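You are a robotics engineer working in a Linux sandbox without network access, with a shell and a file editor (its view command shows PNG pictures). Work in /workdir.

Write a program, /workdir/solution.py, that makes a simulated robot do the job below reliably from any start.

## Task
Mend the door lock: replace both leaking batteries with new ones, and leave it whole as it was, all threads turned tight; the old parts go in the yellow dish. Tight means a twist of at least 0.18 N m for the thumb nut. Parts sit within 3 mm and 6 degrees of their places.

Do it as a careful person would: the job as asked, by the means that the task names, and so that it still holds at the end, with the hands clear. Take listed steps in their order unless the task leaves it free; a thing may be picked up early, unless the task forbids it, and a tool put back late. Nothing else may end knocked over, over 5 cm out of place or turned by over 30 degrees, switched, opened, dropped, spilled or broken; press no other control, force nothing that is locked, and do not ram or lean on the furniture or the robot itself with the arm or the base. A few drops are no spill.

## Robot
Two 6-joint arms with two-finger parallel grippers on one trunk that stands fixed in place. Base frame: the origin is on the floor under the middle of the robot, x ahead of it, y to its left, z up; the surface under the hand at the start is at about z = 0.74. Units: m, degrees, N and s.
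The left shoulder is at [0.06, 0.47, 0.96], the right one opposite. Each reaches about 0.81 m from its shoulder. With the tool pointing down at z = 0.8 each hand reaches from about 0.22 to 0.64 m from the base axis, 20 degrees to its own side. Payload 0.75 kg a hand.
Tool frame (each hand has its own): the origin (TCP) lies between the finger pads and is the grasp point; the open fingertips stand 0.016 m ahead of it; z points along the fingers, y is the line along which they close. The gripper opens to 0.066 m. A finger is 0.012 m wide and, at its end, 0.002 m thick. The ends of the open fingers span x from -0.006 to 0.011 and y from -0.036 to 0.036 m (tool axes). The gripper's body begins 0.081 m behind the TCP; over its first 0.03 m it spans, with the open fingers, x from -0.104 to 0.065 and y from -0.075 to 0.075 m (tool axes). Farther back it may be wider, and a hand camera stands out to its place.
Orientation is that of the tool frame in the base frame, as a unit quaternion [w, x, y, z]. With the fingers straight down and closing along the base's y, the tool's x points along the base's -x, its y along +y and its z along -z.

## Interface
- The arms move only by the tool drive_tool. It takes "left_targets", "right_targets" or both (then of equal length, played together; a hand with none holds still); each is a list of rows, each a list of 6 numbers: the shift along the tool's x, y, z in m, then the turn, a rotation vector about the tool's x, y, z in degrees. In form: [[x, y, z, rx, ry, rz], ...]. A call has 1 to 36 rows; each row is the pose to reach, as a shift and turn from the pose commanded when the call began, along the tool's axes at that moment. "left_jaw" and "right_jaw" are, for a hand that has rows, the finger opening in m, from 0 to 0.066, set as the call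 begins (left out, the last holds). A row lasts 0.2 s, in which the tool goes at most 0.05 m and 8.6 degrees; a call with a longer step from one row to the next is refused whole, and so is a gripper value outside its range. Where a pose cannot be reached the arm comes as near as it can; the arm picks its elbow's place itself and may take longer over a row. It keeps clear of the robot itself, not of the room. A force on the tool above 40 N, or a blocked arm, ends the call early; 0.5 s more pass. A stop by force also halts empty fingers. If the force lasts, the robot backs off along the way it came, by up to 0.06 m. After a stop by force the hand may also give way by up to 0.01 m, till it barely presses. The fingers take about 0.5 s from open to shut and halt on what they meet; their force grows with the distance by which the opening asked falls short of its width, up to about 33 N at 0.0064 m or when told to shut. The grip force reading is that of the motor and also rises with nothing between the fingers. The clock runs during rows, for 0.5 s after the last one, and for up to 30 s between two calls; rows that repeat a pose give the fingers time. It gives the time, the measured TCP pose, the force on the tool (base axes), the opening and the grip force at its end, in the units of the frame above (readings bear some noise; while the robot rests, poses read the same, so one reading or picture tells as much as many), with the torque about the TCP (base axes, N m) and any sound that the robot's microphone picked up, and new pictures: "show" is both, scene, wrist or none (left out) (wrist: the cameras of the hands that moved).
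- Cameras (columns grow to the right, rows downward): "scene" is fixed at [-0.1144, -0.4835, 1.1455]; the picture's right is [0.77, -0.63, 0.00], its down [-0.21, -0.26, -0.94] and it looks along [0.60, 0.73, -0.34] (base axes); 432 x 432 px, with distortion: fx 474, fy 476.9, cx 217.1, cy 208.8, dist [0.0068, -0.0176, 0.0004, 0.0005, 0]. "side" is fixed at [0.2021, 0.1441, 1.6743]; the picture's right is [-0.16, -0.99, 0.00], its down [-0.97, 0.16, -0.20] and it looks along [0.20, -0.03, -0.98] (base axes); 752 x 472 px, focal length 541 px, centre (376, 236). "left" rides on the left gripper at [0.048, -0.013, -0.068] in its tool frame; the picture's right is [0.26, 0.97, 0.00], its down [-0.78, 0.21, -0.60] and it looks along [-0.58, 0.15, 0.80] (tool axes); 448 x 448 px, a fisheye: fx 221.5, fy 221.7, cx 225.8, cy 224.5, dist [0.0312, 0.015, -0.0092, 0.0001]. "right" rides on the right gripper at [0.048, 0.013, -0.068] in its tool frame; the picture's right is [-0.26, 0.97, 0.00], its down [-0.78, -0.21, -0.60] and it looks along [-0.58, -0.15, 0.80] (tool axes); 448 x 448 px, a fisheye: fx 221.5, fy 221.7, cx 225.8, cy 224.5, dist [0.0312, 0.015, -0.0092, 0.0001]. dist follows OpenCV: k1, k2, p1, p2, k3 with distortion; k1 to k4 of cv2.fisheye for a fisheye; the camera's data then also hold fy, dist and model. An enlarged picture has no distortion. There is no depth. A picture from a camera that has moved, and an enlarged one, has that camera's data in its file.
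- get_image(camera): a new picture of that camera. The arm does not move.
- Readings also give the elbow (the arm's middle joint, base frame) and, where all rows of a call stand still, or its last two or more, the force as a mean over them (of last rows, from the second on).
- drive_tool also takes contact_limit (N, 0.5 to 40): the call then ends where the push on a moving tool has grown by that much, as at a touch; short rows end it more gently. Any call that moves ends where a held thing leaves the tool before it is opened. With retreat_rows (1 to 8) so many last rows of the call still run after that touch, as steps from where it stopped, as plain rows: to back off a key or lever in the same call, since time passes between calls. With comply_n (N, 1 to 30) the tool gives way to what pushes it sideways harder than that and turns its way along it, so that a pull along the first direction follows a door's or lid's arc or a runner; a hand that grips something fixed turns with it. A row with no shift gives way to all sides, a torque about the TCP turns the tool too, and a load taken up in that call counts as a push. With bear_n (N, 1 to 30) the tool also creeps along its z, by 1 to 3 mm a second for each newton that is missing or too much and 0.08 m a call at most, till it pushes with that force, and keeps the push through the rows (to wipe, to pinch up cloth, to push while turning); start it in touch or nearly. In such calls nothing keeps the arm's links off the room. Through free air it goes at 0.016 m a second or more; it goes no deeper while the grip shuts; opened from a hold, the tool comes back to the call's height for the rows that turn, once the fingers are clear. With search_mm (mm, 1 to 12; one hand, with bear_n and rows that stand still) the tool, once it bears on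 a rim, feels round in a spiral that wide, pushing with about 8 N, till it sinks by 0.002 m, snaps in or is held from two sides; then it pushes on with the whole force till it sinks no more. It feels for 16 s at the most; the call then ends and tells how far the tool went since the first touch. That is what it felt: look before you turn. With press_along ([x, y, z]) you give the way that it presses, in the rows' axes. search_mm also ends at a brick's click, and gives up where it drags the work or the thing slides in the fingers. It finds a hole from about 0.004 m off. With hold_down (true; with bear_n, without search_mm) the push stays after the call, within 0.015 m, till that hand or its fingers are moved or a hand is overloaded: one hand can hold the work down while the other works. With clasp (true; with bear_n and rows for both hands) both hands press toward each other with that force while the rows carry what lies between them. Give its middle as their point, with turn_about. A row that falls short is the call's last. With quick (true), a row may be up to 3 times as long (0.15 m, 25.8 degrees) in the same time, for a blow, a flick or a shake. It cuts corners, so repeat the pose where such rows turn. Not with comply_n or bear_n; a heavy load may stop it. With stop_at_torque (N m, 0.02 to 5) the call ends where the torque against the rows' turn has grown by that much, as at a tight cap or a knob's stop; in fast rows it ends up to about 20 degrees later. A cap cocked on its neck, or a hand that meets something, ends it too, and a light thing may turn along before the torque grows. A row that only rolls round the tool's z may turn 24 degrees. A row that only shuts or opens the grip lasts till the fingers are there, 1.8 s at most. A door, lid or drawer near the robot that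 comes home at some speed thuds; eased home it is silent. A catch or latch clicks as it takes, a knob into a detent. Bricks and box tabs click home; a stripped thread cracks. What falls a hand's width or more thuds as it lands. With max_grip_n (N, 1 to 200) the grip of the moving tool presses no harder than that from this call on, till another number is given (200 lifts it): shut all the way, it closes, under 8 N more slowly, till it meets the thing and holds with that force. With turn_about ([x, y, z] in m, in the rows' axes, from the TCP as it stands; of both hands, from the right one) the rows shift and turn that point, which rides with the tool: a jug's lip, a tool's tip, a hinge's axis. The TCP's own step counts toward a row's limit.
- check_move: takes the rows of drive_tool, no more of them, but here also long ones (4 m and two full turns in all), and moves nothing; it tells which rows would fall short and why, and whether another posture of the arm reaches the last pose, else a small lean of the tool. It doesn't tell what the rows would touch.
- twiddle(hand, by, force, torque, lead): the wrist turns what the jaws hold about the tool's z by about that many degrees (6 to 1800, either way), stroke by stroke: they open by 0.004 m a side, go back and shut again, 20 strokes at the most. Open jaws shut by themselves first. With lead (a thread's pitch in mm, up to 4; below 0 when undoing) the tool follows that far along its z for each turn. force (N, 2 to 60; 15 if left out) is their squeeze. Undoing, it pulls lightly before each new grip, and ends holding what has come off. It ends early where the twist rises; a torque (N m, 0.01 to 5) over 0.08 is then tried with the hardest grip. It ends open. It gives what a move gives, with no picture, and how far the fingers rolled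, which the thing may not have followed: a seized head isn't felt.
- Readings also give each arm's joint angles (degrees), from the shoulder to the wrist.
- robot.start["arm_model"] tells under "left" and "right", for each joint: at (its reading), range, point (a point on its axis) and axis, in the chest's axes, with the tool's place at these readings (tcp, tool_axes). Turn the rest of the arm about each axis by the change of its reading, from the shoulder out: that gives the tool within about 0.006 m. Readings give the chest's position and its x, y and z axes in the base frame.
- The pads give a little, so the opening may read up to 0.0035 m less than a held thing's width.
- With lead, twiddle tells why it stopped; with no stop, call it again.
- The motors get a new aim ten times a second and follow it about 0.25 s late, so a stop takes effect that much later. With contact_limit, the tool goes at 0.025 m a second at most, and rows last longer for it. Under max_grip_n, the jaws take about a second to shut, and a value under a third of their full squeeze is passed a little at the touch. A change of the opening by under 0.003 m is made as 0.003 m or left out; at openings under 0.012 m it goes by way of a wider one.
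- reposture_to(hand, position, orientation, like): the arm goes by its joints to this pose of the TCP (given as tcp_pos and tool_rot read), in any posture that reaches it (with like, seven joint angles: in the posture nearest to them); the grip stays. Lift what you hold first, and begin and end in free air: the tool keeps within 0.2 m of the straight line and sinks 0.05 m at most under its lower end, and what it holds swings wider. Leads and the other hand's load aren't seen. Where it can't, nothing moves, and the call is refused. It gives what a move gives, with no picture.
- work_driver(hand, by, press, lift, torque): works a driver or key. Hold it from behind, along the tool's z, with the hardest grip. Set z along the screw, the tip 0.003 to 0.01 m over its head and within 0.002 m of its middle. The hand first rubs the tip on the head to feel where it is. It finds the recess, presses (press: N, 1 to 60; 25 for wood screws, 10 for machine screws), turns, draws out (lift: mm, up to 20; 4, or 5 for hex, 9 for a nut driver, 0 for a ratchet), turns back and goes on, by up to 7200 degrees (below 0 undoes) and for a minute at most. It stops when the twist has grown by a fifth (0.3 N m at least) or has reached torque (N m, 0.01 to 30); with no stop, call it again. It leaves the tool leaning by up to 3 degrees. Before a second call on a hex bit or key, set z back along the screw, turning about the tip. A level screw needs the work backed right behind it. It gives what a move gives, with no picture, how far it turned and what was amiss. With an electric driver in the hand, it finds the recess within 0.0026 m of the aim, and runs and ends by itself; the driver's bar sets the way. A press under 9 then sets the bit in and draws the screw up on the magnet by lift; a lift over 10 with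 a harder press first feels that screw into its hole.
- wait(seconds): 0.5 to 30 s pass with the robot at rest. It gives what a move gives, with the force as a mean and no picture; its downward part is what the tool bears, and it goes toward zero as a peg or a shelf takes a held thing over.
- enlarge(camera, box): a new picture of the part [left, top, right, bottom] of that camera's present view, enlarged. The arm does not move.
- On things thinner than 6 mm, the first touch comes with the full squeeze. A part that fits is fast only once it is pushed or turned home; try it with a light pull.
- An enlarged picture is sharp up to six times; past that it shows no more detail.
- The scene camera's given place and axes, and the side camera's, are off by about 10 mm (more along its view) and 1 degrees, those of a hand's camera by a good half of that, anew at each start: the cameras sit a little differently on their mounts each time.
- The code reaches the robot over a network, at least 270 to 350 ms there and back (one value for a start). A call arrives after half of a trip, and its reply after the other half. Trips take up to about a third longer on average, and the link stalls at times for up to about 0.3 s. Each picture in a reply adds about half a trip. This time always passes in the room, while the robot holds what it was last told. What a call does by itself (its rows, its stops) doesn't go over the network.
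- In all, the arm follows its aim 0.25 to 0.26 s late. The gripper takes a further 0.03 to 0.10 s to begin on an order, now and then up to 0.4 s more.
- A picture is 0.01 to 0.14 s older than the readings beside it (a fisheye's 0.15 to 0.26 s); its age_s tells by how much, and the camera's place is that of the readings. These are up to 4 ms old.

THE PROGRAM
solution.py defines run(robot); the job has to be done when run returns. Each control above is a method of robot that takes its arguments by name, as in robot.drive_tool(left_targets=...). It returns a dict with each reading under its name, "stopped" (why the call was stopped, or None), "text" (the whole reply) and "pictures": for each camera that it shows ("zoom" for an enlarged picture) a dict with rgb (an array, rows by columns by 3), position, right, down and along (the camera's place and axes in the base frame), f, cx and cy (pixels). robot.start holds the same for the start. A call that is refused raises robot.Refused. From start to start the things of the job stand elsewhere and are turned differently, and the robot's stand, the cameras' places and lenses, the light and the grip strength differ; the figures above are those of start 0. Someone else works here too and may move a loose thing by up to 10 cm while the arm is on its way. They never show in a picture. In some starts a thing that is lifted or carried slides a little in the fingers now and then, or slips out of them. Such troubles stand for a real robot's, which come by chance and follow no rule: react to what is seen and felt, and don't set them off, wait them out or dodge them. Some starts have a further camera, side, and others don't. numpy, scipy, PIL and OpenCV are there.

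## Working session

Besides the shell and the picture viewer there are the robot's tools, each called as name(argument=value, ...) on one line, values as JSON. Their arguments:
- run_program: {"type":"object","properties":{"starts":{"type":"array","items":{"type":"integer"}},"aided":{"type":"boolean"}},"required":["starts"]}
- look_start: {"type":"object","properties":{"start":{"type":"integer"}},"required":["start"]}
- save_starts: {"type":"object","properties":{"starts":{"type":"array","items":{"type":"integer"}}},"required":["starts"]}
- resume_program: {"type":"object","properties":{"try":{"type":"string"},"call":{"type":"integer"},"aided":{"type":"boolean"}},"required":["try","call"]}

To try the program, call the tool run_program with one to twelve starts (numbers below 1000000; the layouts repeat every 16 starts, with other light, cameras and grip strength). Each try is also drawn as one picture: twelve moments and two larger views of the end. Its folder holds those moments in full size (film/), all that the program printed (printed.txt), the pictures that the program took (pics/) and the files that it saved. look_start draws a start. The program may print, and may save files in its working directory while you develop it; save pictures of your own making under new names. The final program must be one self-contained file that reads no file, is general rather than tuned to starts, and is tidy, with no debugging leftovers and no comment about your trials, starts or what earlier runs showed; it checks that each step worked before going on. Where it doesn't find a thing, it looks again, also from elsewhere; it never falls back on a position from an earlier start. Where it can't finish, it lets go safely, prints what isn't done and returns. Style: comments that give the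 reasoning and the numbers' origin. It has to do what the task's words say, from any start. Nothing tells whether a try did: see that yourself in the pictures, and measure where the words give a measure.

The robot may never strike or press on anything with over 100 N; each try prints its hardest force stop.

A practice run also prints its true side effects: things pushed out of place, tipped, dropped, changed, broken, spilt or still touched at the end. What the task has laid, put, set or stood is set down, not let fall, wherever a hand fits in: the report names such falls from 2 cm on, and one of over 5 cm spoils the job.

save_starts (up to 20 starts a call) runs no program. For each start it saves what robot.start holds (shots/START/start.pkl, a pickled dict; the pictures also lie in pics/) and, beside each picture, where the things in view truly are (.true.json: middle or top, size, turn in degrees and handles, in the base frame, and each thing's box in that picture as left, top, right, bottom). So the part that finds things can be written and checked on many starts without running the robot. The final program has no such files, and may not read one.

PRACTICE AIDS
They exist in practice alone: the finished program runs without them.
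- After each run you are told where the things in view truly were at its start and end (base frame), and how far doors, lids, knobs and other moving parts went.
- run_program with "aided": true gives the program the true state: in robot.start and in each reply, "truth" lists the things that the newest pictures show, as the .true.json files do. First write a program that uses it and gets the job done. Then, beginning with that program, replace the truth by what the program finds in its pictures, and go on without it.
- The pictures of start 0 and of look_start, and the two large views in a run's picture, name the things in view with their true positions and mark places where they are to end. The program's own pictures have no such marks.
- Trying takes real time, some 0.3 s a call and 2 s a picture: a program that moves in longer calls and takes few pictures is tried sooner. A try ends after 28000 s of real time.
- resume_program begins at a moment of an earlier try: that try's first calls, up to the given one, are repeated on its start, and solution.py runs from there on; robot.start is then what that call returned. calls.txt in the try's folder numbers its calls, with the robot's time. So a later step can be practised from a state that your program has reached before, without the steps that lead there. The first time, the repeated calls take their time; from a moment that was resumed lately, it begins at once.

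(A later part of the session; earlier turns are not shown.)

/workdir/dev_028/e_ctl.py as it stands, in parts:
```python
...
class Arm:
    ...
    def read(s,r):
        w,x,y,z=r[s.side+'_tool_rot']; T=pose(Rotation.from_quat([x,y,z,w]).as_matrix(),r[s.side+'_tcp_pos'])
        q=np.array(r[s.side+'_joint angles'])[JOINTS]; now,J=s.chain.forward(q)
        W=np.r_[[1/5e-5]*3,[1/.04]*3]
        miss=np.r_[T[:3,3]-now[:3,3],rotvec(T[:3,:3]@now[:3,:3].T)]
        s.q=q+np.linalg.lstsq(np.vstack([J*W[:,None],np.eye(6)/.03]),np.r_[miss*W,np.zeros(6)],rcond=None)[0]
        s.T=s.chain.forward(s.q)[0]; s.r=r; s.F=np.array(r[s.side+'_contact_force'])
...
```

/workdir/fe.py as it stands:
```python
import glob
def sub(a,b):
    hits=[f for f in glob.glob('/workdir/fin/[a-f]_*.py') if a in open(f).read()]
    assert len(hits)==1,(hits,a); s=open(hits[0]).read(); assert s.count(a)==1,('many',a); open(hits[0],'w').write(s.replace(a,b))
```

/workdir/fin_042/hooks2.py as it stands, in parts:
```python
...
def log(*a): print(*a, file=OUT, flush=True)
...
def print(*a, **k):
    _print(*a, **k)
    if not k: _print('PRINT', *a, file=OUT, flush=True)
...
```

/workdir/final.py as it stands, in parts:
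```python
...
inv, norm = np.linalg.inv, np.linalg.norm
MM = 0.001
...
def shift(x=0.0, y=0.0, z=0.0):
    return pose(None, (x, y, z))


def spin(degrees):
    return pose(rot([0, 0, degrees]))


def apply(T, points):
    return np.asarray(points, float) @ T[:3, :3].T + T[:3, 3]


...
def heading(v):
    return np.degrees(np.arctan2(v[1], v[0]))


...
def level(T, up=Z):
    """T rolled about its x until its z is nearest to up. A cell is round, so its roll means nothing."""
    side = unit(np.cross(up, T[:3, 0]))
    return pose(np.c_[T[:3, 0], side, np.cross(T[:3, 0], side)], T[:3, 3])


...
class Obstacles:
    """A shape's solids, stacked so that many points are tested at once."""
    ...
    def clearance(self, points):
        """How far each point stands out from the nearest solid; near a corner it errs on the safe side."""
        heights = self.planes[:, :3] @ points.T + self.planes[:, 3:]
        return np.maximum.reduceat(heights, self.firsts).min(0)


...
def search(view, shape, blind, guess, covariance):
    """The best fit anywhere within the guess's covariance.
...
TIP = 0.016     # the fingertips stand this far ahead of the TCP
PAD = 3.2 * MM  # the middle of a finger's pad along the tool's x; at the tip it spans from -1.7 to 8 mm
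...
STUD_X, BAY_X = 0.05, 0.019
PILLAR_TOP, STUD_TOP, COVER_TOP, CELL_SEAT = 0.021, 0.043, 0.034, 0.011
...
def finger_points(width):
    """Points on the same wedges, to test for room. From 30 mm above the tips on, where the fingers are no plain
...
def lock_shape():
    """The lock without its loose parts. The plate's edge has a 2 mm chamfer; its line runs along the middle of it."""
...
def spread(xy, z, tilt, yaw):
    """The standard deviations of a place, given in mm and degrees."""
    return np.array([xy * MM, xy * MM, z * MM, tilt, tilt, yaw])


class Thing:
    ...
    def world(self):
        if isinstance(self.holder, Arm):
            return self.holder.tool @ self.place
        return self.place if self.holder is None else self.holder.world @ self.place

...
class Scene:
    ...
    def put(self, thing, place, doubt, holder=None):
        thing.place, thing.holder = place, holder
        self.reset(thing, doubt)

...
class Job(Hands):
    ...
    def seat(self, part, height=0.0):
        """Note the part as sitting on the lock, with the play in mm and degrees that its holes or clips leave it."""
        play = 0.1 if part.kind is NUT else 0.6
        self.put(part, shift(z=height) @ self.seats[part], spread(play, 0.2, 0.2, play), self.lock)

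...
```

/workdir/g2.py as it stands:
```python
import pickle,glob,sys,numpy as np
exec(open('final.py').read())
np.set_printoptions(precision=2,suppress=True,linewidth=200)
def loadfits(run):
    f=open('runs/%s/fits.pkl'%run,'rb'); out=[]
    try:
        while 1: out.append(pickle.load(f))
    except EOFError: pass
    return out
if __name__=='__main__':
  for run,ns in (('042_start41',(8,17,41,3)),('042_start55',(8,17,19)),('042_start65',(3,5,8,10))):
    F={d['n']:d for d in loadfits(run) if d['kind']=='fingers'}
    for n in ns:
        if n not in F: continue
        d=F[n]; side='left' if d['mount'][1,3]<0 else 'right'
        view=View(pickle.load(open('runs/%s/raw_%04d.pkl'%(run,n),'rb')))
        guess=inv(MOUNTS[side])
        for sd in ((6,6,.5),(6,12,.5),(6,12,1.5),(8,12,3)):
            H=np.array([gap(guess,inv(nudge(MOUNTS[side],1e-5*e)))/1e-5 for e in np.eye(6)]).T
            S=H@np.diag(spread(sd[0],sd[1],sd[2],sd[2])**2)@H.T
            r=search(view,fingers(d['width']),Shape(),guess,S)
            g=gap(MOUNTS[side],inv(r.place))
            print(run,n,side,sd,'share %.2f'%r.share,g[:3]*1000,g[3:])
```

View /workdir/m.png

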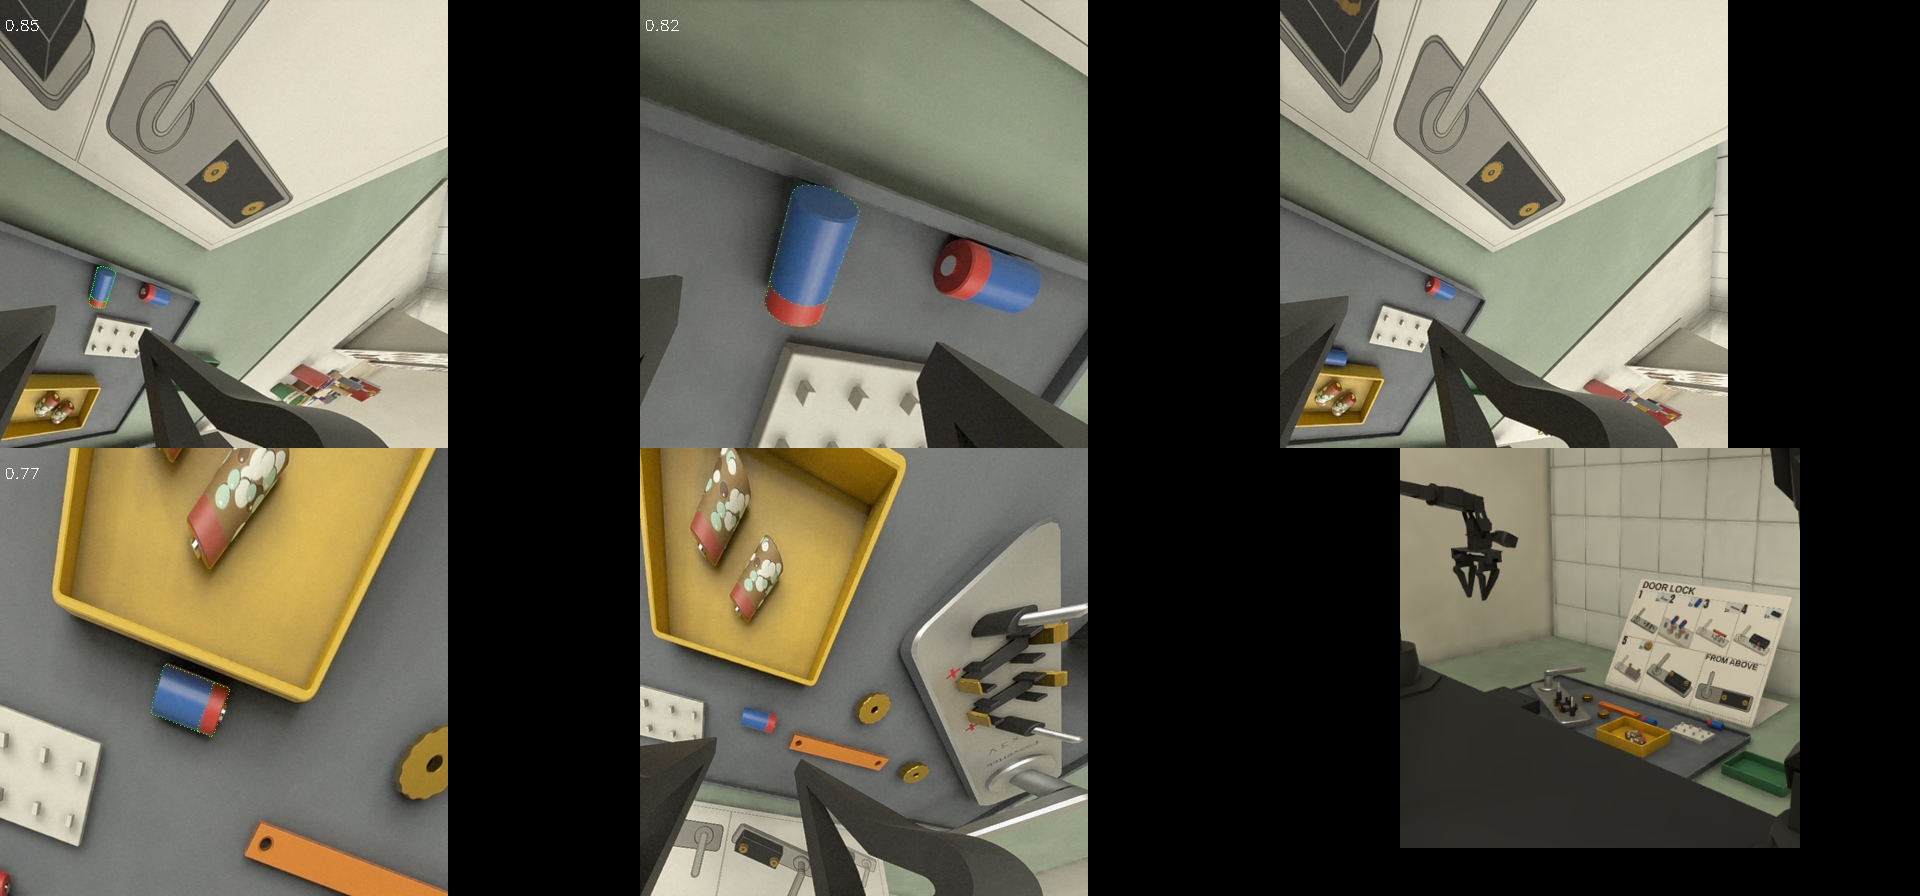

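```bash
cd /workdir; python3 - <<'E'
from fe import sub
sub('''        self.put(thing, lying @ spin(heading(thing.world[:2, 0])), spread(2, 1, 0.5, 4))
''','''        self.put(thing, lying @ spin(heading(thing.world[:2, 0])), spread(2, 1, 0.5, 4))
        self.failed_grips.clear()  # they failed where it lay before
''')
E
F='probe|see #[0-9]+ . (tray|cell rest|yellow)'; grep -n -E "STEP|PRINT" runs/044_start58/log.txt | cut -c1-100 | sed -n 7,16p; L=$(grep -n "PRINT Trying" runs/044_start58/log.txt | head -1 | cut -d: -f1); sed -n "$((L-8)),$((L+135))p" runs/044_start58/log.txt | grep -v -E "$F" | cut -c1-170
```

```text
237:STEP 5 put a leaking cell in the dish
265:STEP 6 put in a fresh cell
317:STEP 7 put in a fresh cell
326:PRINT Trying again, as there is no sign of the fresh cell.
359:PRINT Trying again, as the fresh cell did not go in.
379:PRINT Trying again, as the fresh cell did not go in.
392:PRINT Trying again, as the fresh cell has slid in the fingers.
435:STEP 8 count the fresh cells in the lock
440:STEP 9 put on the strap
470:STEP 10 put on the cover
   cheapest 8.48 ['right', 0, 15, 20]
   see #286 r fresh cell share 0.92 n 73 chi 10 moved [2.  0.9 0.7] [0.  1.2 0.3]
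   cheapest 8.26 ['right', 0, 20, 15]
   see #288 r fresh cell share 0.00 n 73 chi 0 moved [-0.  0.  0.] [-0. -0. -0.]
   see #288 r fresh cell share 0.00 n 73 chi 0 moved [ 0.3 -0.1  0. ] [ 0. -0.  0.]
   see #288 r fresh cell share 0.00 n 73 chi 0 moved [ 0.5 -0.2 -0. ] [0.  0.  0.7]
PRINT Trying again, as there is no sign of the fresh cell.
   spots fresh cell [[590.0, 12.0, 754.0, -90]]
   see #293 r fresh cell share 0.90 n 74 chi 0 moved [3.1 0.4 1.4] [ 0.  -1.  -4.2]
   FOUND fresh cell [590.22   9.02 755.54] None
   cheapest 7.69 ['left', 0, -25, 30]
   see #296 l fresh cell share 0.84 n 74 chi 8 moved [-5.   3.3 -3.7] [-0.1  1.4  0.8]
   cheapest 7.50 ['left', 180, 10, 35]
   see #299 l fresh cell share 0.89 n 73 chi 4 moved [ 1.9 -0.8 -1.4] [-0.  -0.8 -0.5]
    settle l #300 t 771 p [575.9  22.  777.8] err [ 0.5 -0.2  0.3] rot [-0.2 -0.   0.2] w 27.0 F [9.3, -9.6, -3.7] q6 143
lower True l #302 t 775 p [587.9  17.3 763.3] err [ 1.4 -0.6  1.9] rot [-0.1 -0.3  0.1] w 27.0 F [13.2, -12.7, -2.0] q6 141
lower True l #306 t 782 p [588.5  16.7 760.7] err [ 0.5 -0.6  1.6] rot [-0.2 -0.4  0. ] w 18.6 F [-6.1, 7.0, 0.1] q6 141
      shut l #307 t 784 p [587.9  17.3 760.4]  w 15.6 F [-5.5, 6.0, 0.2] q6 141
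lifts True l #308 t 786 p [587.1  16.9 776.5]  w 15.6 F [-13.6, 12.8, 1.7] q6 140
   see #310 l fresh cell share 0.83 n 47 chi 6 moved [-1.4  0.2 -1.9] [-0.  -0.6 -0.3]
   see #310 l fresh cell share 0.83 n 47 chi 6 moved [-1.4  0.2 -1.9] [-0.  -0.6 -0.3]
   see #313 l fresh cell share 0.73 n 47 chi 0 moved [-0.  -0.   0.3] [-0.   0.6  0.1]
   see #313 l fresh cell share 0.73 n 47 chi 0 moved [-0.  -0.   0.3] [-0.   0.6  0.1]
   see #314 l lock       share 0.93 n 399 chi 1 moved [-0.3  0.6  1.3] [ 0.1  0.1 -0.5]
    settle l #314 t 801 p [343.9 145.2 833.3] err [-0.3 -0.4  0.6] rot [0.1 0.3 0.6] w 15.6 F [-1.2, -0.2, 0.5] q6 -163
    settle l #317 t 807 p [344.7 145.6 806.4] err [ 0.4 -0.  -0.2] rot [ 0.1 -0.1 -0.1] w 15.6 F [4.9, -5.7, -1.4] q6 -163
   see #318 l fresh cell share 0.73 n 47 chi 0 moved [0.  0.  0.1] [ 0.  -0.2  0. ]
   see #319 l lock       share 0.87 n 321 chi 0 moved [ 0.   0.3 -0. ] [-0.  0.  0.]
    settle l #319 t 807 p [344.6 145.6 806.4] err [ 0.2  0.1 -0.2] rot [ 0.1 -0.1 -0.2] w 15.6 F [4.9, -5.7, -1.4] q6 -163
      push l #320 t 811 p [344.  146.7 797.3] err [-0.5  1.3 -1.1] rot [ 0.2 -0.1 -0.2] w 15.6 F [-0.3, 1.4, 4.8] q6 -163
      push l #321 t 813 p [344.9 145.3 791.7] err [ 0.4 -0.1  2.4] rot [-0.1 -0.2 -0.2] w 15.6 F [-4.3, 5.7, 12.5] q6 -163
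      push l #322 t 816 p [345.2 144.9 788.2] err [ 0.6 -0.6  4.5] rot [-0.1 -0.2 -0.1] w 15.6 F [-3.5, 5.0, 17.9] q6 -162
      push l #323 t 818 p [345.5 144.7 787.9] err [ 0.9 -0.7  7.7] rot [-0.3 -0.4 -0.1] w 15.6 F [-5.7, 7.1, 27.3] q6 -162
      push l #324 t 820 p [345.6 144.6 787.9] err [ 1.  -0.8 10. ] rot [-0.5 -0.4 -0.1] w 15.6 F [-14.9, 16.7, 26.5] q6 -163
      push l #325 t 823 p [345.8 144.4 787.9] err [ 1.2 -1.  11.9] rot [-0.5 -0.5 -0.1] w 15.6 F [-10.7, 12.1, 29.1] q6 -162
PRINT Trying again, as the fresh cell did not go in.
   see #327 l fresh cell share 0.74 n 47 chi 0 moved [0.1 0.  0. ] [-0.   0.1 -0. ]
   see #327 l fresh cell share 0.74 n 47 chi 0 moved [0.1 0.  0. ] [-0.   0.1 -0. ]
   see #329 l fresh cell share 0.75 n 47 chi 0 moved [-0.  -0.  -0.1] [ 0. -0.  0.]
   see #330 l lock       share 0.92 n 326 chi 158 moved [-0.2 -5.7 -0. ] [-0.1 -0.1 -1.8]
   see #330 l lock       share 0.92 n 324 chi 2 moved [-0.2 -5.8 -0.1] [-0.  -0.  -2.1]
    settle l #331 t 831 p [339.1 149.7 831.2] err [-0.1  0.  -1.3] rot [-0.  -0.1 -0.2] w 15.6 F [-0.7, -1.0, -1.1] q6 -166
    settle l #333 t 835 p [339.8 149.1 807.3] err [ 0.4 -0.5  0.7] rot [-0.5  0.3  0.6] w 15.6 F [1.3, -2.0, -1.1] q6 -165
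   see #334 l fresh cell share 0.71 n 47 chi 0 moved [ 0.  -0.   0.1] [ 0.  -0.2  0. ]
   see #335 l lock       share 0.91 n 315 chi 1 moved [-0.4  0.1 -0. ] [-0.   0.   0.1]
    settle l #337 t 840 p [339.6 149.5 807.2] err [-0.  -0.3  0.6] rot [-0.3  0.1  0.3] w 15.6 F [0.9, 1.1, -2.8] q6 -165
      push l #338 t 842 p [340.  150.6 797.9] err [ 0.3  0.7 -1.3] rot [0.1 0.1 0.2] w 15.6 F [2.3, -1.7, 4.9] q6 -165
      push l #339 t 844 p [340.4 150.  792.2] err [0.7 0.1 2.4] rot [-0.1 -0.2 -0.1] w 15.6 F [-1.8, 1.7, 10.1] q6 -165
      push l #340 t 846 p [340.3 149.3 788.4] err [ 0.5 -0.5  4.2] rot [-0.3 -0.3 -0.1] w 15.6 F [-1.9, 3.3, 14.1] q6 -165
      push l #341 t 848 p [340.6 149.2 788.2] err [ 0.8 -0.7  7.8] rot [-0.3 -0.4 -0.1] w 15.6 F [-8.5, 10.2, 25.2] q6 -165
      push l #342 t 851 p [340.6 149.2 788.1] err [ 0.8 -0.7  9.9] rot [-0.3 -0.4 -0. ] w 15.3 F [-10.9, 13.4, 26.3] q6 -165
      push l #343 t 854 p [340.8 149.  788. ] err [ 1.  -0.9 11.9] rot [-0.5 -0.3  0. ] w 15.3 F [-14.0, 17.8, 30.6] q6 -165
PRINT Trying again, as the fresh cell did not go in.
   see #345 l fresh cell share 0.74 n 47 chi 0 moved [0.1 0.  0.1] [-0.  0.  0.]
   see #345 l fresh cell share 0.74 n 47 chi 0 moved [0.1 0.  0.1] [-0.  0.  0.]
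   see #347 l fresh cell share 0.74 n 47 chi 0 moved [ 0. -0. -0.] [ 0.  -0.1 -0. ]
   see #348 l lock       share 0.92 n 328 chi 101 moved [-0.5 -4.3  0.1] [-0.  -0.  -1.7]
   see #348 l lock       share 0.92 n 326 chi 2 moved [-0.6 -4.4  0.2] [ 0.1  0.  -1.9]
    settle l #349 t 862 p [335.4 153.1 833.2] err [-0.4 -0.6  0.6] rot [-0.2 -0.   0.1] w 15.6 F [2.2, -4.2, -1.3] q6 -168
    settle l #352 t 867 p [335.5 153.7 806.9] err [-0.5  0.1  0.4] rot [-0.2  0.2  0.6] w 15.6 F [1.4, -1.7, -0.3] q6 -167
   see #353 l fresh cell share 0.74 n 47 chi 1 moved [ 0.1  0.  -0.8] [ 0.  -0.9  0. ]
   see #353 l fresh cell share 0.74 n 47 chi 1 moved [ 0.1  0.  -0.8] [ 0.  -0.9  0. ]
PRINT Trying again, as the fresh cell has slid in the fingers.
   see #355 l fresh cell share 0.72 n 47 chi 0 moved [-0.1 -0.  -0.2] [-0.   0.3  0. ]
   cheapest 0.97 [[0.365, 0.063, 0.746], 330, 0]
   see #357 l fresh cell share 0.83 n 47 chi 0 moved [-0.1 -0.  -0.2] [-0.   0.2  0.1]
lower True l #361 t 881 p [362.8  64.1 767.5] err [ 0.7 -0.3  0.9] rot [-0.1 -0.2 -0. ] w 15.6 F [-1.2, 1.5, 0.7] q6 -151
   see #364 l fresh cell share 0.86 n 74 chi 2 moved [-0.2  0.4  1. ] [-0.   0.5  0.1]
   cheapest 0.06 ['left', 0, 0, 0]
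   see #366 l fresh cell share 0.92 n 74 chi 2 moved [-0.6 -0.4 -0.7] [-0.  -0.   0.1]
   cheapest 0.06 ['left', 0, 0, 0]
   see #368 l fresh cell share 0.90 n 74 chi 3 moved [-0.7  0.2  0.3] [-0.   0.4  0.1]
    settle l #369 t 899 p [365.9  62.7 783.4] err [-0.4  0.2 -1.2] rot [ 0.1  0.1 -0.1] w 27.6 F [0.7, 0.0, -2.4] q6 24
lower True l #370 t 902 p [365.4  63.8 762. ] err [-0.9  1.4 -2.6] rot [ 0.2  0.1 -0.1] w 27.6 F [1.7, -3.9, -0.4] q6 24
      shut l #371 t 904 p [365.6  63.5 762.4]  w 15.6 F [-3.0, 3.2, -0.6] q6 24
lifts True l #372 t 906 p [365.3  63.7 775.7]  w 15.6 F [6.4, -9.4, -2.1] q6 24
   see #374 l fresh cell share 0.78 n 56 chi 4 moved [ 0.2 -0.2 -0.5] [0.  0.8 0.7]
   see #374 l fresh cell share 0.78 n 56 chi 4 moved [ 0.2 -0.2 -0.5] [0.  0.8 0.7]
   see #376 l fresh cell share 0.63 n 56 chi 0 moved [-0.1 -0.   0.2] [0.  0.3 0.1]
   see #376 l fresh cell share 0.63 n 56 chi 0 moved [-0.1 -0.   0.2] [0.  0.3 0.1]
   see #377 l lock       share 0.86 n 459 chi 3 moved [ 0.8 -1.7 -0.7] [-0.3  0.1  0.4]
    settle l #378 t 915 p [339.2 151.3 830.1] err [-0.4  0.8  1.5] rot [ 0.3  0.6 -0.1] w 15.6 F [-1.3, 2.2, -2.7] q6 9
    settle l #379 t 916 p [339.5 150.8 803.5] err [-0.2  0.4  0.9] rot [-0.2  0.   0.1] w 15.6 F [-1.3, 1.1, -1.1] q6 9
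   see #380 l fresh cell share 0.70 n 56 chi 0 moved [-0.  0.  0.] [0.  0.4 0. ]
   see #380 l fresh cell share 0.70 n 56 chi 0 moved [-0.  0.  0.] [0.  0.4 0. ]
   see #381 l lock       share 0.86 n 319 chi 1 moved [-0.2 -0.1 -0.1] [-0.   0.2 -0. ]
    settle l #381 t 916 p [339.5 150.8 803.6] err [-0.2  0.2  1. ] rot [-0.   0.4  0.2] w 15.6 F [-1.3, 1.1, -1.1] q6 9
      push l #382 t 920 p [340.  150.2 794.9] err [ 0.3 -0.4 -0.7] rot [-0.2 -0.  -0.1] w 15.6 F [2.4, -2.7, 5.5] q6 9
      push l #383 t 922 p [339.5 150.5 788.9] err [-0.3 -0.2  2. ] rot [-0.2  0.  -0.2] w 15.6 F [-2.1, 0.6, 10.0] q6 9
      push l #384 t 924 p [339.5 150.6 784.6] err [-0.3 -0.1  3.6] rot [-0.1  0.1 -0.2] w 15.6 F [-6.7, 6.9, 11.1] q6 9
   #385 drive_tool: None ['heard: snap']
      push l #385 t 927 p [339.7 150.3 783.1] err [-0.1 -0.3  6.5] rot [-0.1  0.1 -0.2] w 15.6 F [-7.4, 7.4, 19.1] q6 9
      push l #386 t 929 p [339.8 150.2 782.9] err [ 0.  -0.4  9.8] rot [-0.4 -0.1 -0.2] w 15.6 F [-5.8, 6.8, 22.4] q6 9
   see #391 l lock       share 0.86 n 449 chi 2 moved [0.2 0.6 0.2] [-0.   0.   0.2]
   see #391 l fresh cell share 0.85 n 59 chi 1 moved [ 0.6 -0.1  1.3] [-0.   0.1 -0.6]
CHECKPOINT 8 call 391
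STEP 8 count the fresh cells in the lock
   see #393 l lock       share 0.93 n 468 chi 6 moved [-0.7  0.2  1.8] [0.1 0.1 0.1]
   see #393 l fresh cell share 0.88 n 55 chi 2 moved [1.  0.2 0.3] [ 0.  -0.  -0.5]
   see #393 l fresh cell share 0.87 n 64 chi 3 moved [0.8 0.  0.2] [ 0.  -0.  -0.8]
CHECKPOINT 9 call 393
STEP 9 put on the strap
   cheapest 0.11 ['left', 180, 0, 0]
   see #395 l strap      share 0.97 n 168 chi 2 moved [ 0.8 -0.8 -1.6] [-0.1 -0.1  0.2]
   cheapest 0.11 ['left', 180, 0, 0]
   see #397 l strap      share 0.97 n 168 chi 0 moved [-0.1 -0.  -0.4] [-0.   0.1  0. ]
    settle l #398 t 952 p [465.2 112.4 780.8] err [-0.1  0.4 -1.4] rot [0.  0.1 0. ] w 27.0 F [-4.3, 3.9, -1.1] q6 45
lower True l #399 t 954 p [464.9 112.6 761. ] err [-0.4  0.6 -1.2] rot [0.  0.1 0. ] w 27.0 F [8.9, -8.0, -1.7] q6 45
      shut l #400 t 956 p [465.  112.7 760.9]  w 14.7 F [9.8, -8.4, -0.7] q6 45
lifts True l #401 t 958 p [466.6 111.  777.1]  w 14.7 F [10.3, -8.5, 0.4] q6 45
   see #403 l strap      share 0.91 n 121 chi 1 moved [ 0.  -0.1 -0.7] [-0.   0.7 -0.1]
   see #403 l strap      share 0.91 n 121 chi 1 moved [ 0.  -0.1 -0.7] [-0.   0.7 -0.1]
   see #405 l strap      share 0.89 n 122 chi 3 moved [-0.  -0.  -1.8] [-0.1 -0.1  0.1]
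   see #405 l strap      share 0.89 n 122 chi 3 moved [-0.  -0.  -1.8] [-0.1 -0.1  0.1]
   see #406 l lock       share 0.88 n 187 chi 2 moved [ 0.2 -0.5 -0.9] [-0.   0.1 -0.7]
    settle l #407 t 968 p [351.4 169.  834.7] err [ 0.4 -0.1 -0.1] rot [-0.1 -0.2 -0. ] w 14.7 F [3.5, -3.6, -1.9] q6 96
    settle l #408 t 970 p [351.7 168.7 827.2] err [ 0.6 -0.4  0.4] rot [-0.1 -0.2 -0. ] w 14.7 F [2.3, -3.2, -0.8] q6 96
   see #409 l strap      share 0.90 n 123 chi 0 moved [ 0.1 -0.1 -0.2] [-0.3  0.3 -0.1]
   see #410 l lock       share 0.88 n 177 chi 1 moved [-0.4  0.2 -0. ] [ 0.1  0.1 -0.1]
```

```bash
cd /workdir; cat > h9.py <<'E'
from g2 import *
import re
ob=Obstacles(lock_shape()); seat=shift(BAY_X,0,CELL_SEAT)@spin(90); rows=[]
for run in sorted(glob.glob('runs/036_start*')+glob.glob('runs/042_start*')+glob.glob('runs/044_start*')):
    run=run[5:]; A=loadfits(run); L=open('runs/%s/log.txt'%run).read().split('\n'); step=-1; i=0
    while i<len(L):
        if L[i].startswith('STEP'): step=int(L[i].split()[1])
        if step in (6,7) and L[i].strip().startswith('push'):
            j=i
            while L[j].strip().startswith(('push','#')): j+=1
            blk=L[i:j]; n=int(re.search(r'#(\d+)',L[i]).group(1))
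            d=[d for d in A if d['n']<n and d['held'] and d['kind']=='fresh cell'][-1]
            held=level(d['mount']@d['found'],-Z); pad=apply(inv(held),[PAD,0,TIP-6*MM])
            T=seat@inv(held); pts=apply(T,finger_points(d['width']))
            F=max(float(re.search(r', (-?[\d.]+)\] q6',l).group(1)) for l in blk if 'push' in l)
            rows.append((np.degrees(np.arcsin(-held[2,0]*np.sign(held[0,0]))),run,step,pad*1000,ob.clearance(pts).min()*1000,any('snap' in l for l in blk),'did not' in L[j],sum('push' in l for l in blk),F))
            i=j
        else: i+=1
for r in sorted(rows,key=lambda r:r[0]):
    if abs(r[0])>3 or r[6] or not r[5] or r[4]<0.8: print('pitch %5.1f %s %d pad %s clear %.1f snap %d FAIL %d pushes %d F %.0f'%r)
print(len(rows),'median clear',np.median([r[4] for r in rows]))
E
python3 h9.py
```

```text
pitch  -9.7 044_start58 7 pad [ 1.18 -0.19  2.74] clear 2.1 snap 0 FAIL 1 pushes 6 F 31
pitch  -9.6 044_start58 7 pad [ 1.34 -0.18  2.75] clear 2.0 snap 0 FAIL 1 pushes 6 F 29
pitch  -8.4 042_start45 6 pad [ 0.6   0.11 -3.66] clear -0.3 snap 1 FAIL 0 pushes 5 F 26
pitch  -8.3 042_start62 7 pad [-1.46  0.06  4.46] clear 1.9 snap 1 FAIL 0 pushes 4 F 20
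pitch  -8.0 036_start46 7 pad [1.38 0.09 3.21] clear 1.4 snap 1 FAIL 0 pushes 6 F 19
pitch  -6.7 044_start44 6 pad [ 0.31  0.18 -3.72] clear -0.3 snap 1 FAIL 0 pushes 6 F 35
pitch   0.1 042_start55 7 pad [ 0.21 -0.06 -3.74] clear 0.8 snap 1 FAIL 0 pushes 4 F 14
pitch   0.3 036_start48 6 pad [ 1.64 -0.06 -2.8 ] clear 0.3 snap 1 FAIL 0 pushes 6 F 24
pitch   0.5 042_start62 6 pad [ 1.76 -0.11 -1.45] clear 0.2 snap 1 FAIL 0 pushes 4 F 19
pitch   0.5 036_start40 7 pad [-1.24 -0.16  0.07] clear 0.7 snap 1 FAIL 0 pushes 4 F 15
pitch   0.5 036_start46 6 pad [ 0.6  -0.06 -2.49] clear 0.8 snap 1 FAIL 0 pushes 3 F 9
pitch   0.6 044_start59 7 pad [ 0.55 -0.23 -1.93] clear 0.4 snap 1 FAIL 0 pushes 3 F 9
pitch   0.8 044_start63 7 pad [-1.16 -0.04 -0.07] clear 0.7 snap 1 FAIL 0 pushes 3 F 11
pitch   0.8 042_start45 7 pad [-1.15 -0.04 -0.71] clear 0.7 snap 1 FAIL 0 pushes 3 F 10
pitch   1.7 044_start41 7 pad [-0.47  0.2  -2.77] clear 0.4 snap 1 FAIL 0 pushes 3 F 16
pitch   1.9 044_start60 6 pad [ 0.33  0.09 -0.8 ] clear 0.8 snap 1 FAIL 0 pushes 3 F 15
pitch   2.1 042_start44 6 pad [ 0.16  0.1  -0.89] clear 0.7 snap 1 FAIL 0 pushes 3 F 17
pitch   2.3 044_start58 7 pad [-1.09  0.22 -1.92] clear 0.4 snap 1 FAIL 0 pushes 5 F 22
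pitch   2.3 036_start29 6 pad [ 0.16  0.14 -1.78] clear 0.5 snap 1 FAIL 0 pushes 5 F 23
pitch   2.3 044_start58 6 pad [ 1.89  0.22 -1.06] clear -0.1 snap 1 FAIL 0 pushes 3 F 8
pitch   2.4 042_start65 7 pad [1.09 0.09 0.1 ] clear 0.8 snap 1 FAIL 0 pushes 4 F 15
pitch   2.4 036_start53 6 pad [ 0.11  0.13 -1.62] clear 0.4 snap 1 FAIL 0 pushes 5 F 20
pitch   2.4 042_start64 6 pad [ 1.49  0.17 -1.6 ] clear 0.3 snap 1 FAIL 0 pushes 5 F 21
pitch   2.5 036_start51 7 pad [ 0.13  0.07 -1.59] clear 0.4 snap 1 FAIL 0 pushes 3 F 11
pitch   2.8 036_start53 7 pad [ 0.52  0.1  -1.08] clear 0.5 snap 1 FAIL 0 pushes 4 F 18
pitch   6.3 042_start54 7 pad [ 1.3   0.1  -1.21] clear 0.3 snap 1 FAIL 0 pushes 3 F 16
pitch   6.8 036_start52 6 pad [ 2.03  0.12 -1.21] clear -0.1 snap 1 FAIL 0 pushes 3 F 18
63 median clear 0.964728800116027
```

```bash
cd /workdir; F='probe|see #[0-9]+ . (tray|cell rest|yellow)'; for s in 59 61; do echo "=== $s"; L=$(grep -n "PRINT Trying" runs/044_start$s/log.txt | head -1 | cut -d: -f1); M=$(grep -n "PRINT Trying" runs/044_start$s/log.txt | tail -1 | cut -d: -f1); sed -n "$((L-14)),$((M+16))p" runs/044_start$s/log.txt | grep -v -E "$F" | cut -c1-170; done
```

```text
=== 59
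 turn True l #443 t 1002 p [391.5  98.3 815. ]  w 24.2 F [5.8, -6.8, 2.5] q6 140
      settled twist 0.21
 turn True l #447 t 1007 p [391.6  98.4 815.1]  w 24.2 F [4.1, -4.0, 1.2] q6 138
      settled twist 0.29
   see #454 l lock       share 0.93 n 119 chi 4 moved [-0.6 -0.4  0.5] [ 0.  -0.   0.2]
   see #454 l thumb nut  share 0.96 n 56 chi 1 moved [ 0.1 -0.1  1.2] [-0.1  0.7 -0. ]
CHECKPOINT 12 call 454
STEP 12 put on and tighten a thumb nut
   cheapest 0.02 ['left', 30, 0, 0]
   see #456 l thumb nut  share 0.00 n 56 chi 0 moved [-0. -0. -0.] [-0.  0.  0.]
   see #456 l thumb nut  share 0.00 n 56 chi 0 moved [-0. -0. -0.] [-0. -0.  0.]
   see #456 l thumb nut  share 0.00 n 56 chi 0 moved [ 0.8 -0.9  0. ] [-0. -0. -0.]
PRINT Trying again, as there is no sign of the thumb nut.
   spots thumb nut [[406.0, 62.0, 753.0, 0], [350.0, -4.0, 753.0, 0]]
   see #461 l thumb nut  share 0.27 n 24 chi 1 moved [-6.2  4.3 -0.8] [-4.4 -4.4 -0.1]
   spots thumb nut [[402.0, 72.0, 769.0, 0], [346.0, 14.0, 769.0, 0]]
   spots thumb nut [[392.0, 96.0, 803.0, 0]]
   spots thumb nut [[450.0, 312.0, 753.0, 0]]
   see #464 l thumb nut  share 0.75 n 30 chi 1 moved [-5.5 -0.1  0.8] [ 1.  -2.3  0. ]
   FOUND thumb nut [444.69 311.85 753.84] None
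   cheapest 1.17 ['left', 0, 0, 0]
   see #466 l thumb nut  share 0.45 n 28 chi 1 moved [-0.4 -0.8 -0.2] [-0.1  1.1 -0.1]
   see #466 l thumb nut  share 0.43 n 27 chi 0 moved [-0.7 -1.4  0.2] [ 0.5 -0.1  0. ]
   see #466 l thumb nut  share 0.43 n 27 chi 0 moved [-0.7 -1.4  0.2] [ 0.5 -0.1  0.1]
PRINT Trying again, as there is no sign of the thumb nut.
   spots thumb nut [[408.0, 44.0, 753.0, 0], [444.0, 320.0, 753.0, 0]]
   spots thumb nut [[402.0, 62.0, 769.0, 0], [438.0, 324.0, 769.0, 0]]
   spots thumb nut [[392.0, 98.0, 803.0, 0]]
   spots thumb nut [[444.0, 312.0, 753.0, 0]]
   see #474 l thumb nut  share 0.97 n 36 chi 0 moved [0.8 0.9 0.5] [-1.1  0.4  0. ]
   FOUND thumb nut [444.76 312.87 753.46] None
   cheapest 3.14 ['left', 0, 0, 0]
   see #476 l thumb nut  share 0.55 n 22 chi 2 moved [ 0.7 -1.6 -2.7] [-1.2 -0.7 -0.1]
   cheapest 3.05 ['left', 0, 0, 0]
PRINT Trying again, as there is no sign of the thumb nut.
   spots thumb nut [[408.0, 44.0, 753.0, 0], [444.0, 320.0, 753.0, 0]]
   spots thumb nut [[404.0, 60.0, 769.0, 0], [438.0, 324.0, 769.0, 0]]
   spots thumb nut [[394.0, 96.0, 803.0, 0]]
   spots thumb nut [[446.0, 312.0, 753.0, 0]]
   see #486 l thumb nut  share 0.97 n 38 chi 0 moved [-1.3  1.3  1.3] [-1.2  0.2  0. ]
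   FOUND thumb nut [444.72 313.37 754.24] None
   cheapest 4.51 ['left', 330, 20, 0]
   see #488 l thumb nut  share 0.94 n 55 chi 2 moved [ 0.2 -2.4 -0.7] [-0.4 -0.5 -0.1]
   cheapest 4.51 ['left', 330, 20, 0]
   see #490 l thumb nut  share 0.96 n 51 chi 0 moved [-0.2  0.1 -0.9] [-0.3  0.5 -0. ]
    settle l #496 t 1100 p [454.4 306.5 780.1] err [ 0.1 -0.7 -1.5] rot [-0.1 -0.1 -0.1] w 35.9 F [-2.8, 0.1, -2.7] q6 -5
lower True l #497 t 1102 p [448.6 310.3 762.5] err [ 0.4  0.1 -0.3] rot [-0.1  0.1 -0.2] w 35.9 F [7.6, -2.4, -1.9] q6 -6
      shut l #498 t 1104 p [448.2 310.  762.4]  w 25.0 F [6.5, -2.5, -0.8] q6 -5
lifts True l #499 t 1106 p [447.3 309.9 772.9]  w 25.0 F [5.6, -2.7, -3.4] q6 -5
   see #501 l thumb nut  share 0.76 n 33 chi 1 moved [-0.1 -0.  -0.9] [-1.1 -2.1  0. ]
=== 61
   see #203 l leaking cell share 0.66 n 74 chi 1 moved [ 0. -0.  0.] [0.  1.4 0.2]
   see #203 l leaking cell share 0.66 n 74 chi 1 moved [ 0. -0.  0.] [0.  1.4 0.2]
lower False l #208 t 499 p [291.2 -63.  769.6] err [ 0.7 -2.1  3.4] rot [-0.4 -0.1 -0. ] w 15.5 F [-8.2, 18.6, 0.5] q6 57
   see #211 l leaking cell share 0.85 n 95 chi 13 moved [-0.6  2.4  3.9] [ 0.1  0.6 -0.6]
CHECKPOINT 5 call 211
STEP 5 put a leaking cell in the dish
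   cheapest 2.56 ['left', 0, 0, 0]
   see #213 l lock       share 0.88 n 459 chi 2 moved [ 1.7 -1.4 -0.2] [-0.2  0.  -0.2]
   see #213 l leaking cell share 0.84 n 81 chi 2 moved [ 0.4 -0.2  0.7] [-0.1  0.  -0.1]
    settle l #217 t 517 p [321.6 133.2 803.3] err [ 0.1 -0.3  0.6] rot [0.  0.1 0.1] w 27.5 F [1.6, -1.9, 1.1] q6 45
lower True l #218 t 520 p [321.4 134.1 779.6] err [-0.1  0.5 -3.1] rot [0.  0.  0.1] w 27.5 F [5.6, -6.3, -1.5] q6 45
      trim l #218 t 520 p [321.4 134.1 779.6] err [-0.1  0.5 -3.1] rot [0.  0.  0.1] w 27.5 F [5.6, -6.3, -1.5] q6 45
PRINT Trying again, as the fingers did not close on the leaking cell.
   cheapest 5.55 ['left', 0, 0, 0]
   see #223 l lock       share 0.87 n 466 chi 1 moved [-0.4 -0.2 -0.2] [ 0.   0.1 -0.1]
   see #223 l leaking cell share 0.86 n 81 chi 1 moved [ 0.5 -0.1  0.3] [-0.   0.   0.2]
    settle l #226 t 535 p [321.6 133.9 801.6] err [ 0.4  0.1 -1. ] rot [-0.4 -0.2  0.1] w 27.8 F [-1.7, 1.3, -0.7] q6 45
lower True l #227 t 537 p [319.8 135.6 779.6] err [-1.4  1.8 -3. ] rot [0.3 0.2 0. ] w 27.8 F [4.2, -4.9, -2.5] q6 45
      trim l #228 t 539 p [321.  134.1 779.7] err [-0.2  0.3 -2.9] rot [-0.2 -0.1  0.1] w 27.8 F [-0.5, 1.8, -2.4] q6 45
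PRINT Trying again, as the fingers did not close on the leaking cell.
   cheapest 8.54 ['left', 0, 0, 0]
   see #233 l lock       share 0.86 n 460 chi 1 moved [ 0.2  0.1 -0.3] [-0.   0.   0.1]
   see #233 l leaking cell share 0.83 n 75 chi 1 moved [ 0.5 -0.2  0.2] [-0.   0.   0.3]
    settle l #236 t 554 p [320.8 134.2 802.8] err [-0.4  0.5  0.2] rot [ 0.2  0.1 -0.1] w 27.8 F [-7.5, 6.9, -2.0] q6 45
lower True l #237 t 557 p [321.1 133.5 781.3] err [-0.1 -0.2 -1.3] rot [ 0.1  0.1 -0.1] w 27.8 F [0.8, -0.8, -2.3] q6 45
      trim l #237 t 557 p [321.1 133.5 781.3] err [-0.1 -0.2 -1.3] rot [ 0.1  0.1 -0.1] w 27.8 F [0.8, -0.8, -2.3] q6 45
 shut h0.0 l #238 t 558 p [321.3 133.6 781.2]  w 15.5 F [5.8, -9.0, 0.6] q6 45
      push l #239 t 561 p [319.3 133.9 784.1] err [-0.8  0.2 -2.5] rot [0.  0.2 0.1] w 15.5 F [11.8, -15.6, -11.6] q6 55
   #240 drive_tool: None ['heard: pop']
      push l #240 t 564 p [318.5 133.5 792.1] err [ 0.3 -0.5  1.3] rot [-0.  -0.1  0.2] w 15.5 F [7.0, -11.3, -6.1] q6 78
lifts True l #241 t 566 p [319.1 131.4 808.6]  w 15.5 F [-0.2, -0.5, -0.5] q6 76
   see #243 l lock       share 0.87 n 513 chi 1 moved [-0.2 -0.9  0. ] [-0.2 -0.  -0.2]
   see #245 l leaking cell share 0.78 n 74 chi 6 moved [-0.5 -0.1  2.4] [0.  1.6 0.4]
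   see #245 l leaking cell share 0.78 n 74 chi 6 moved [-0.5 -0.1  2.4] [0.  1.6 0.4]
```

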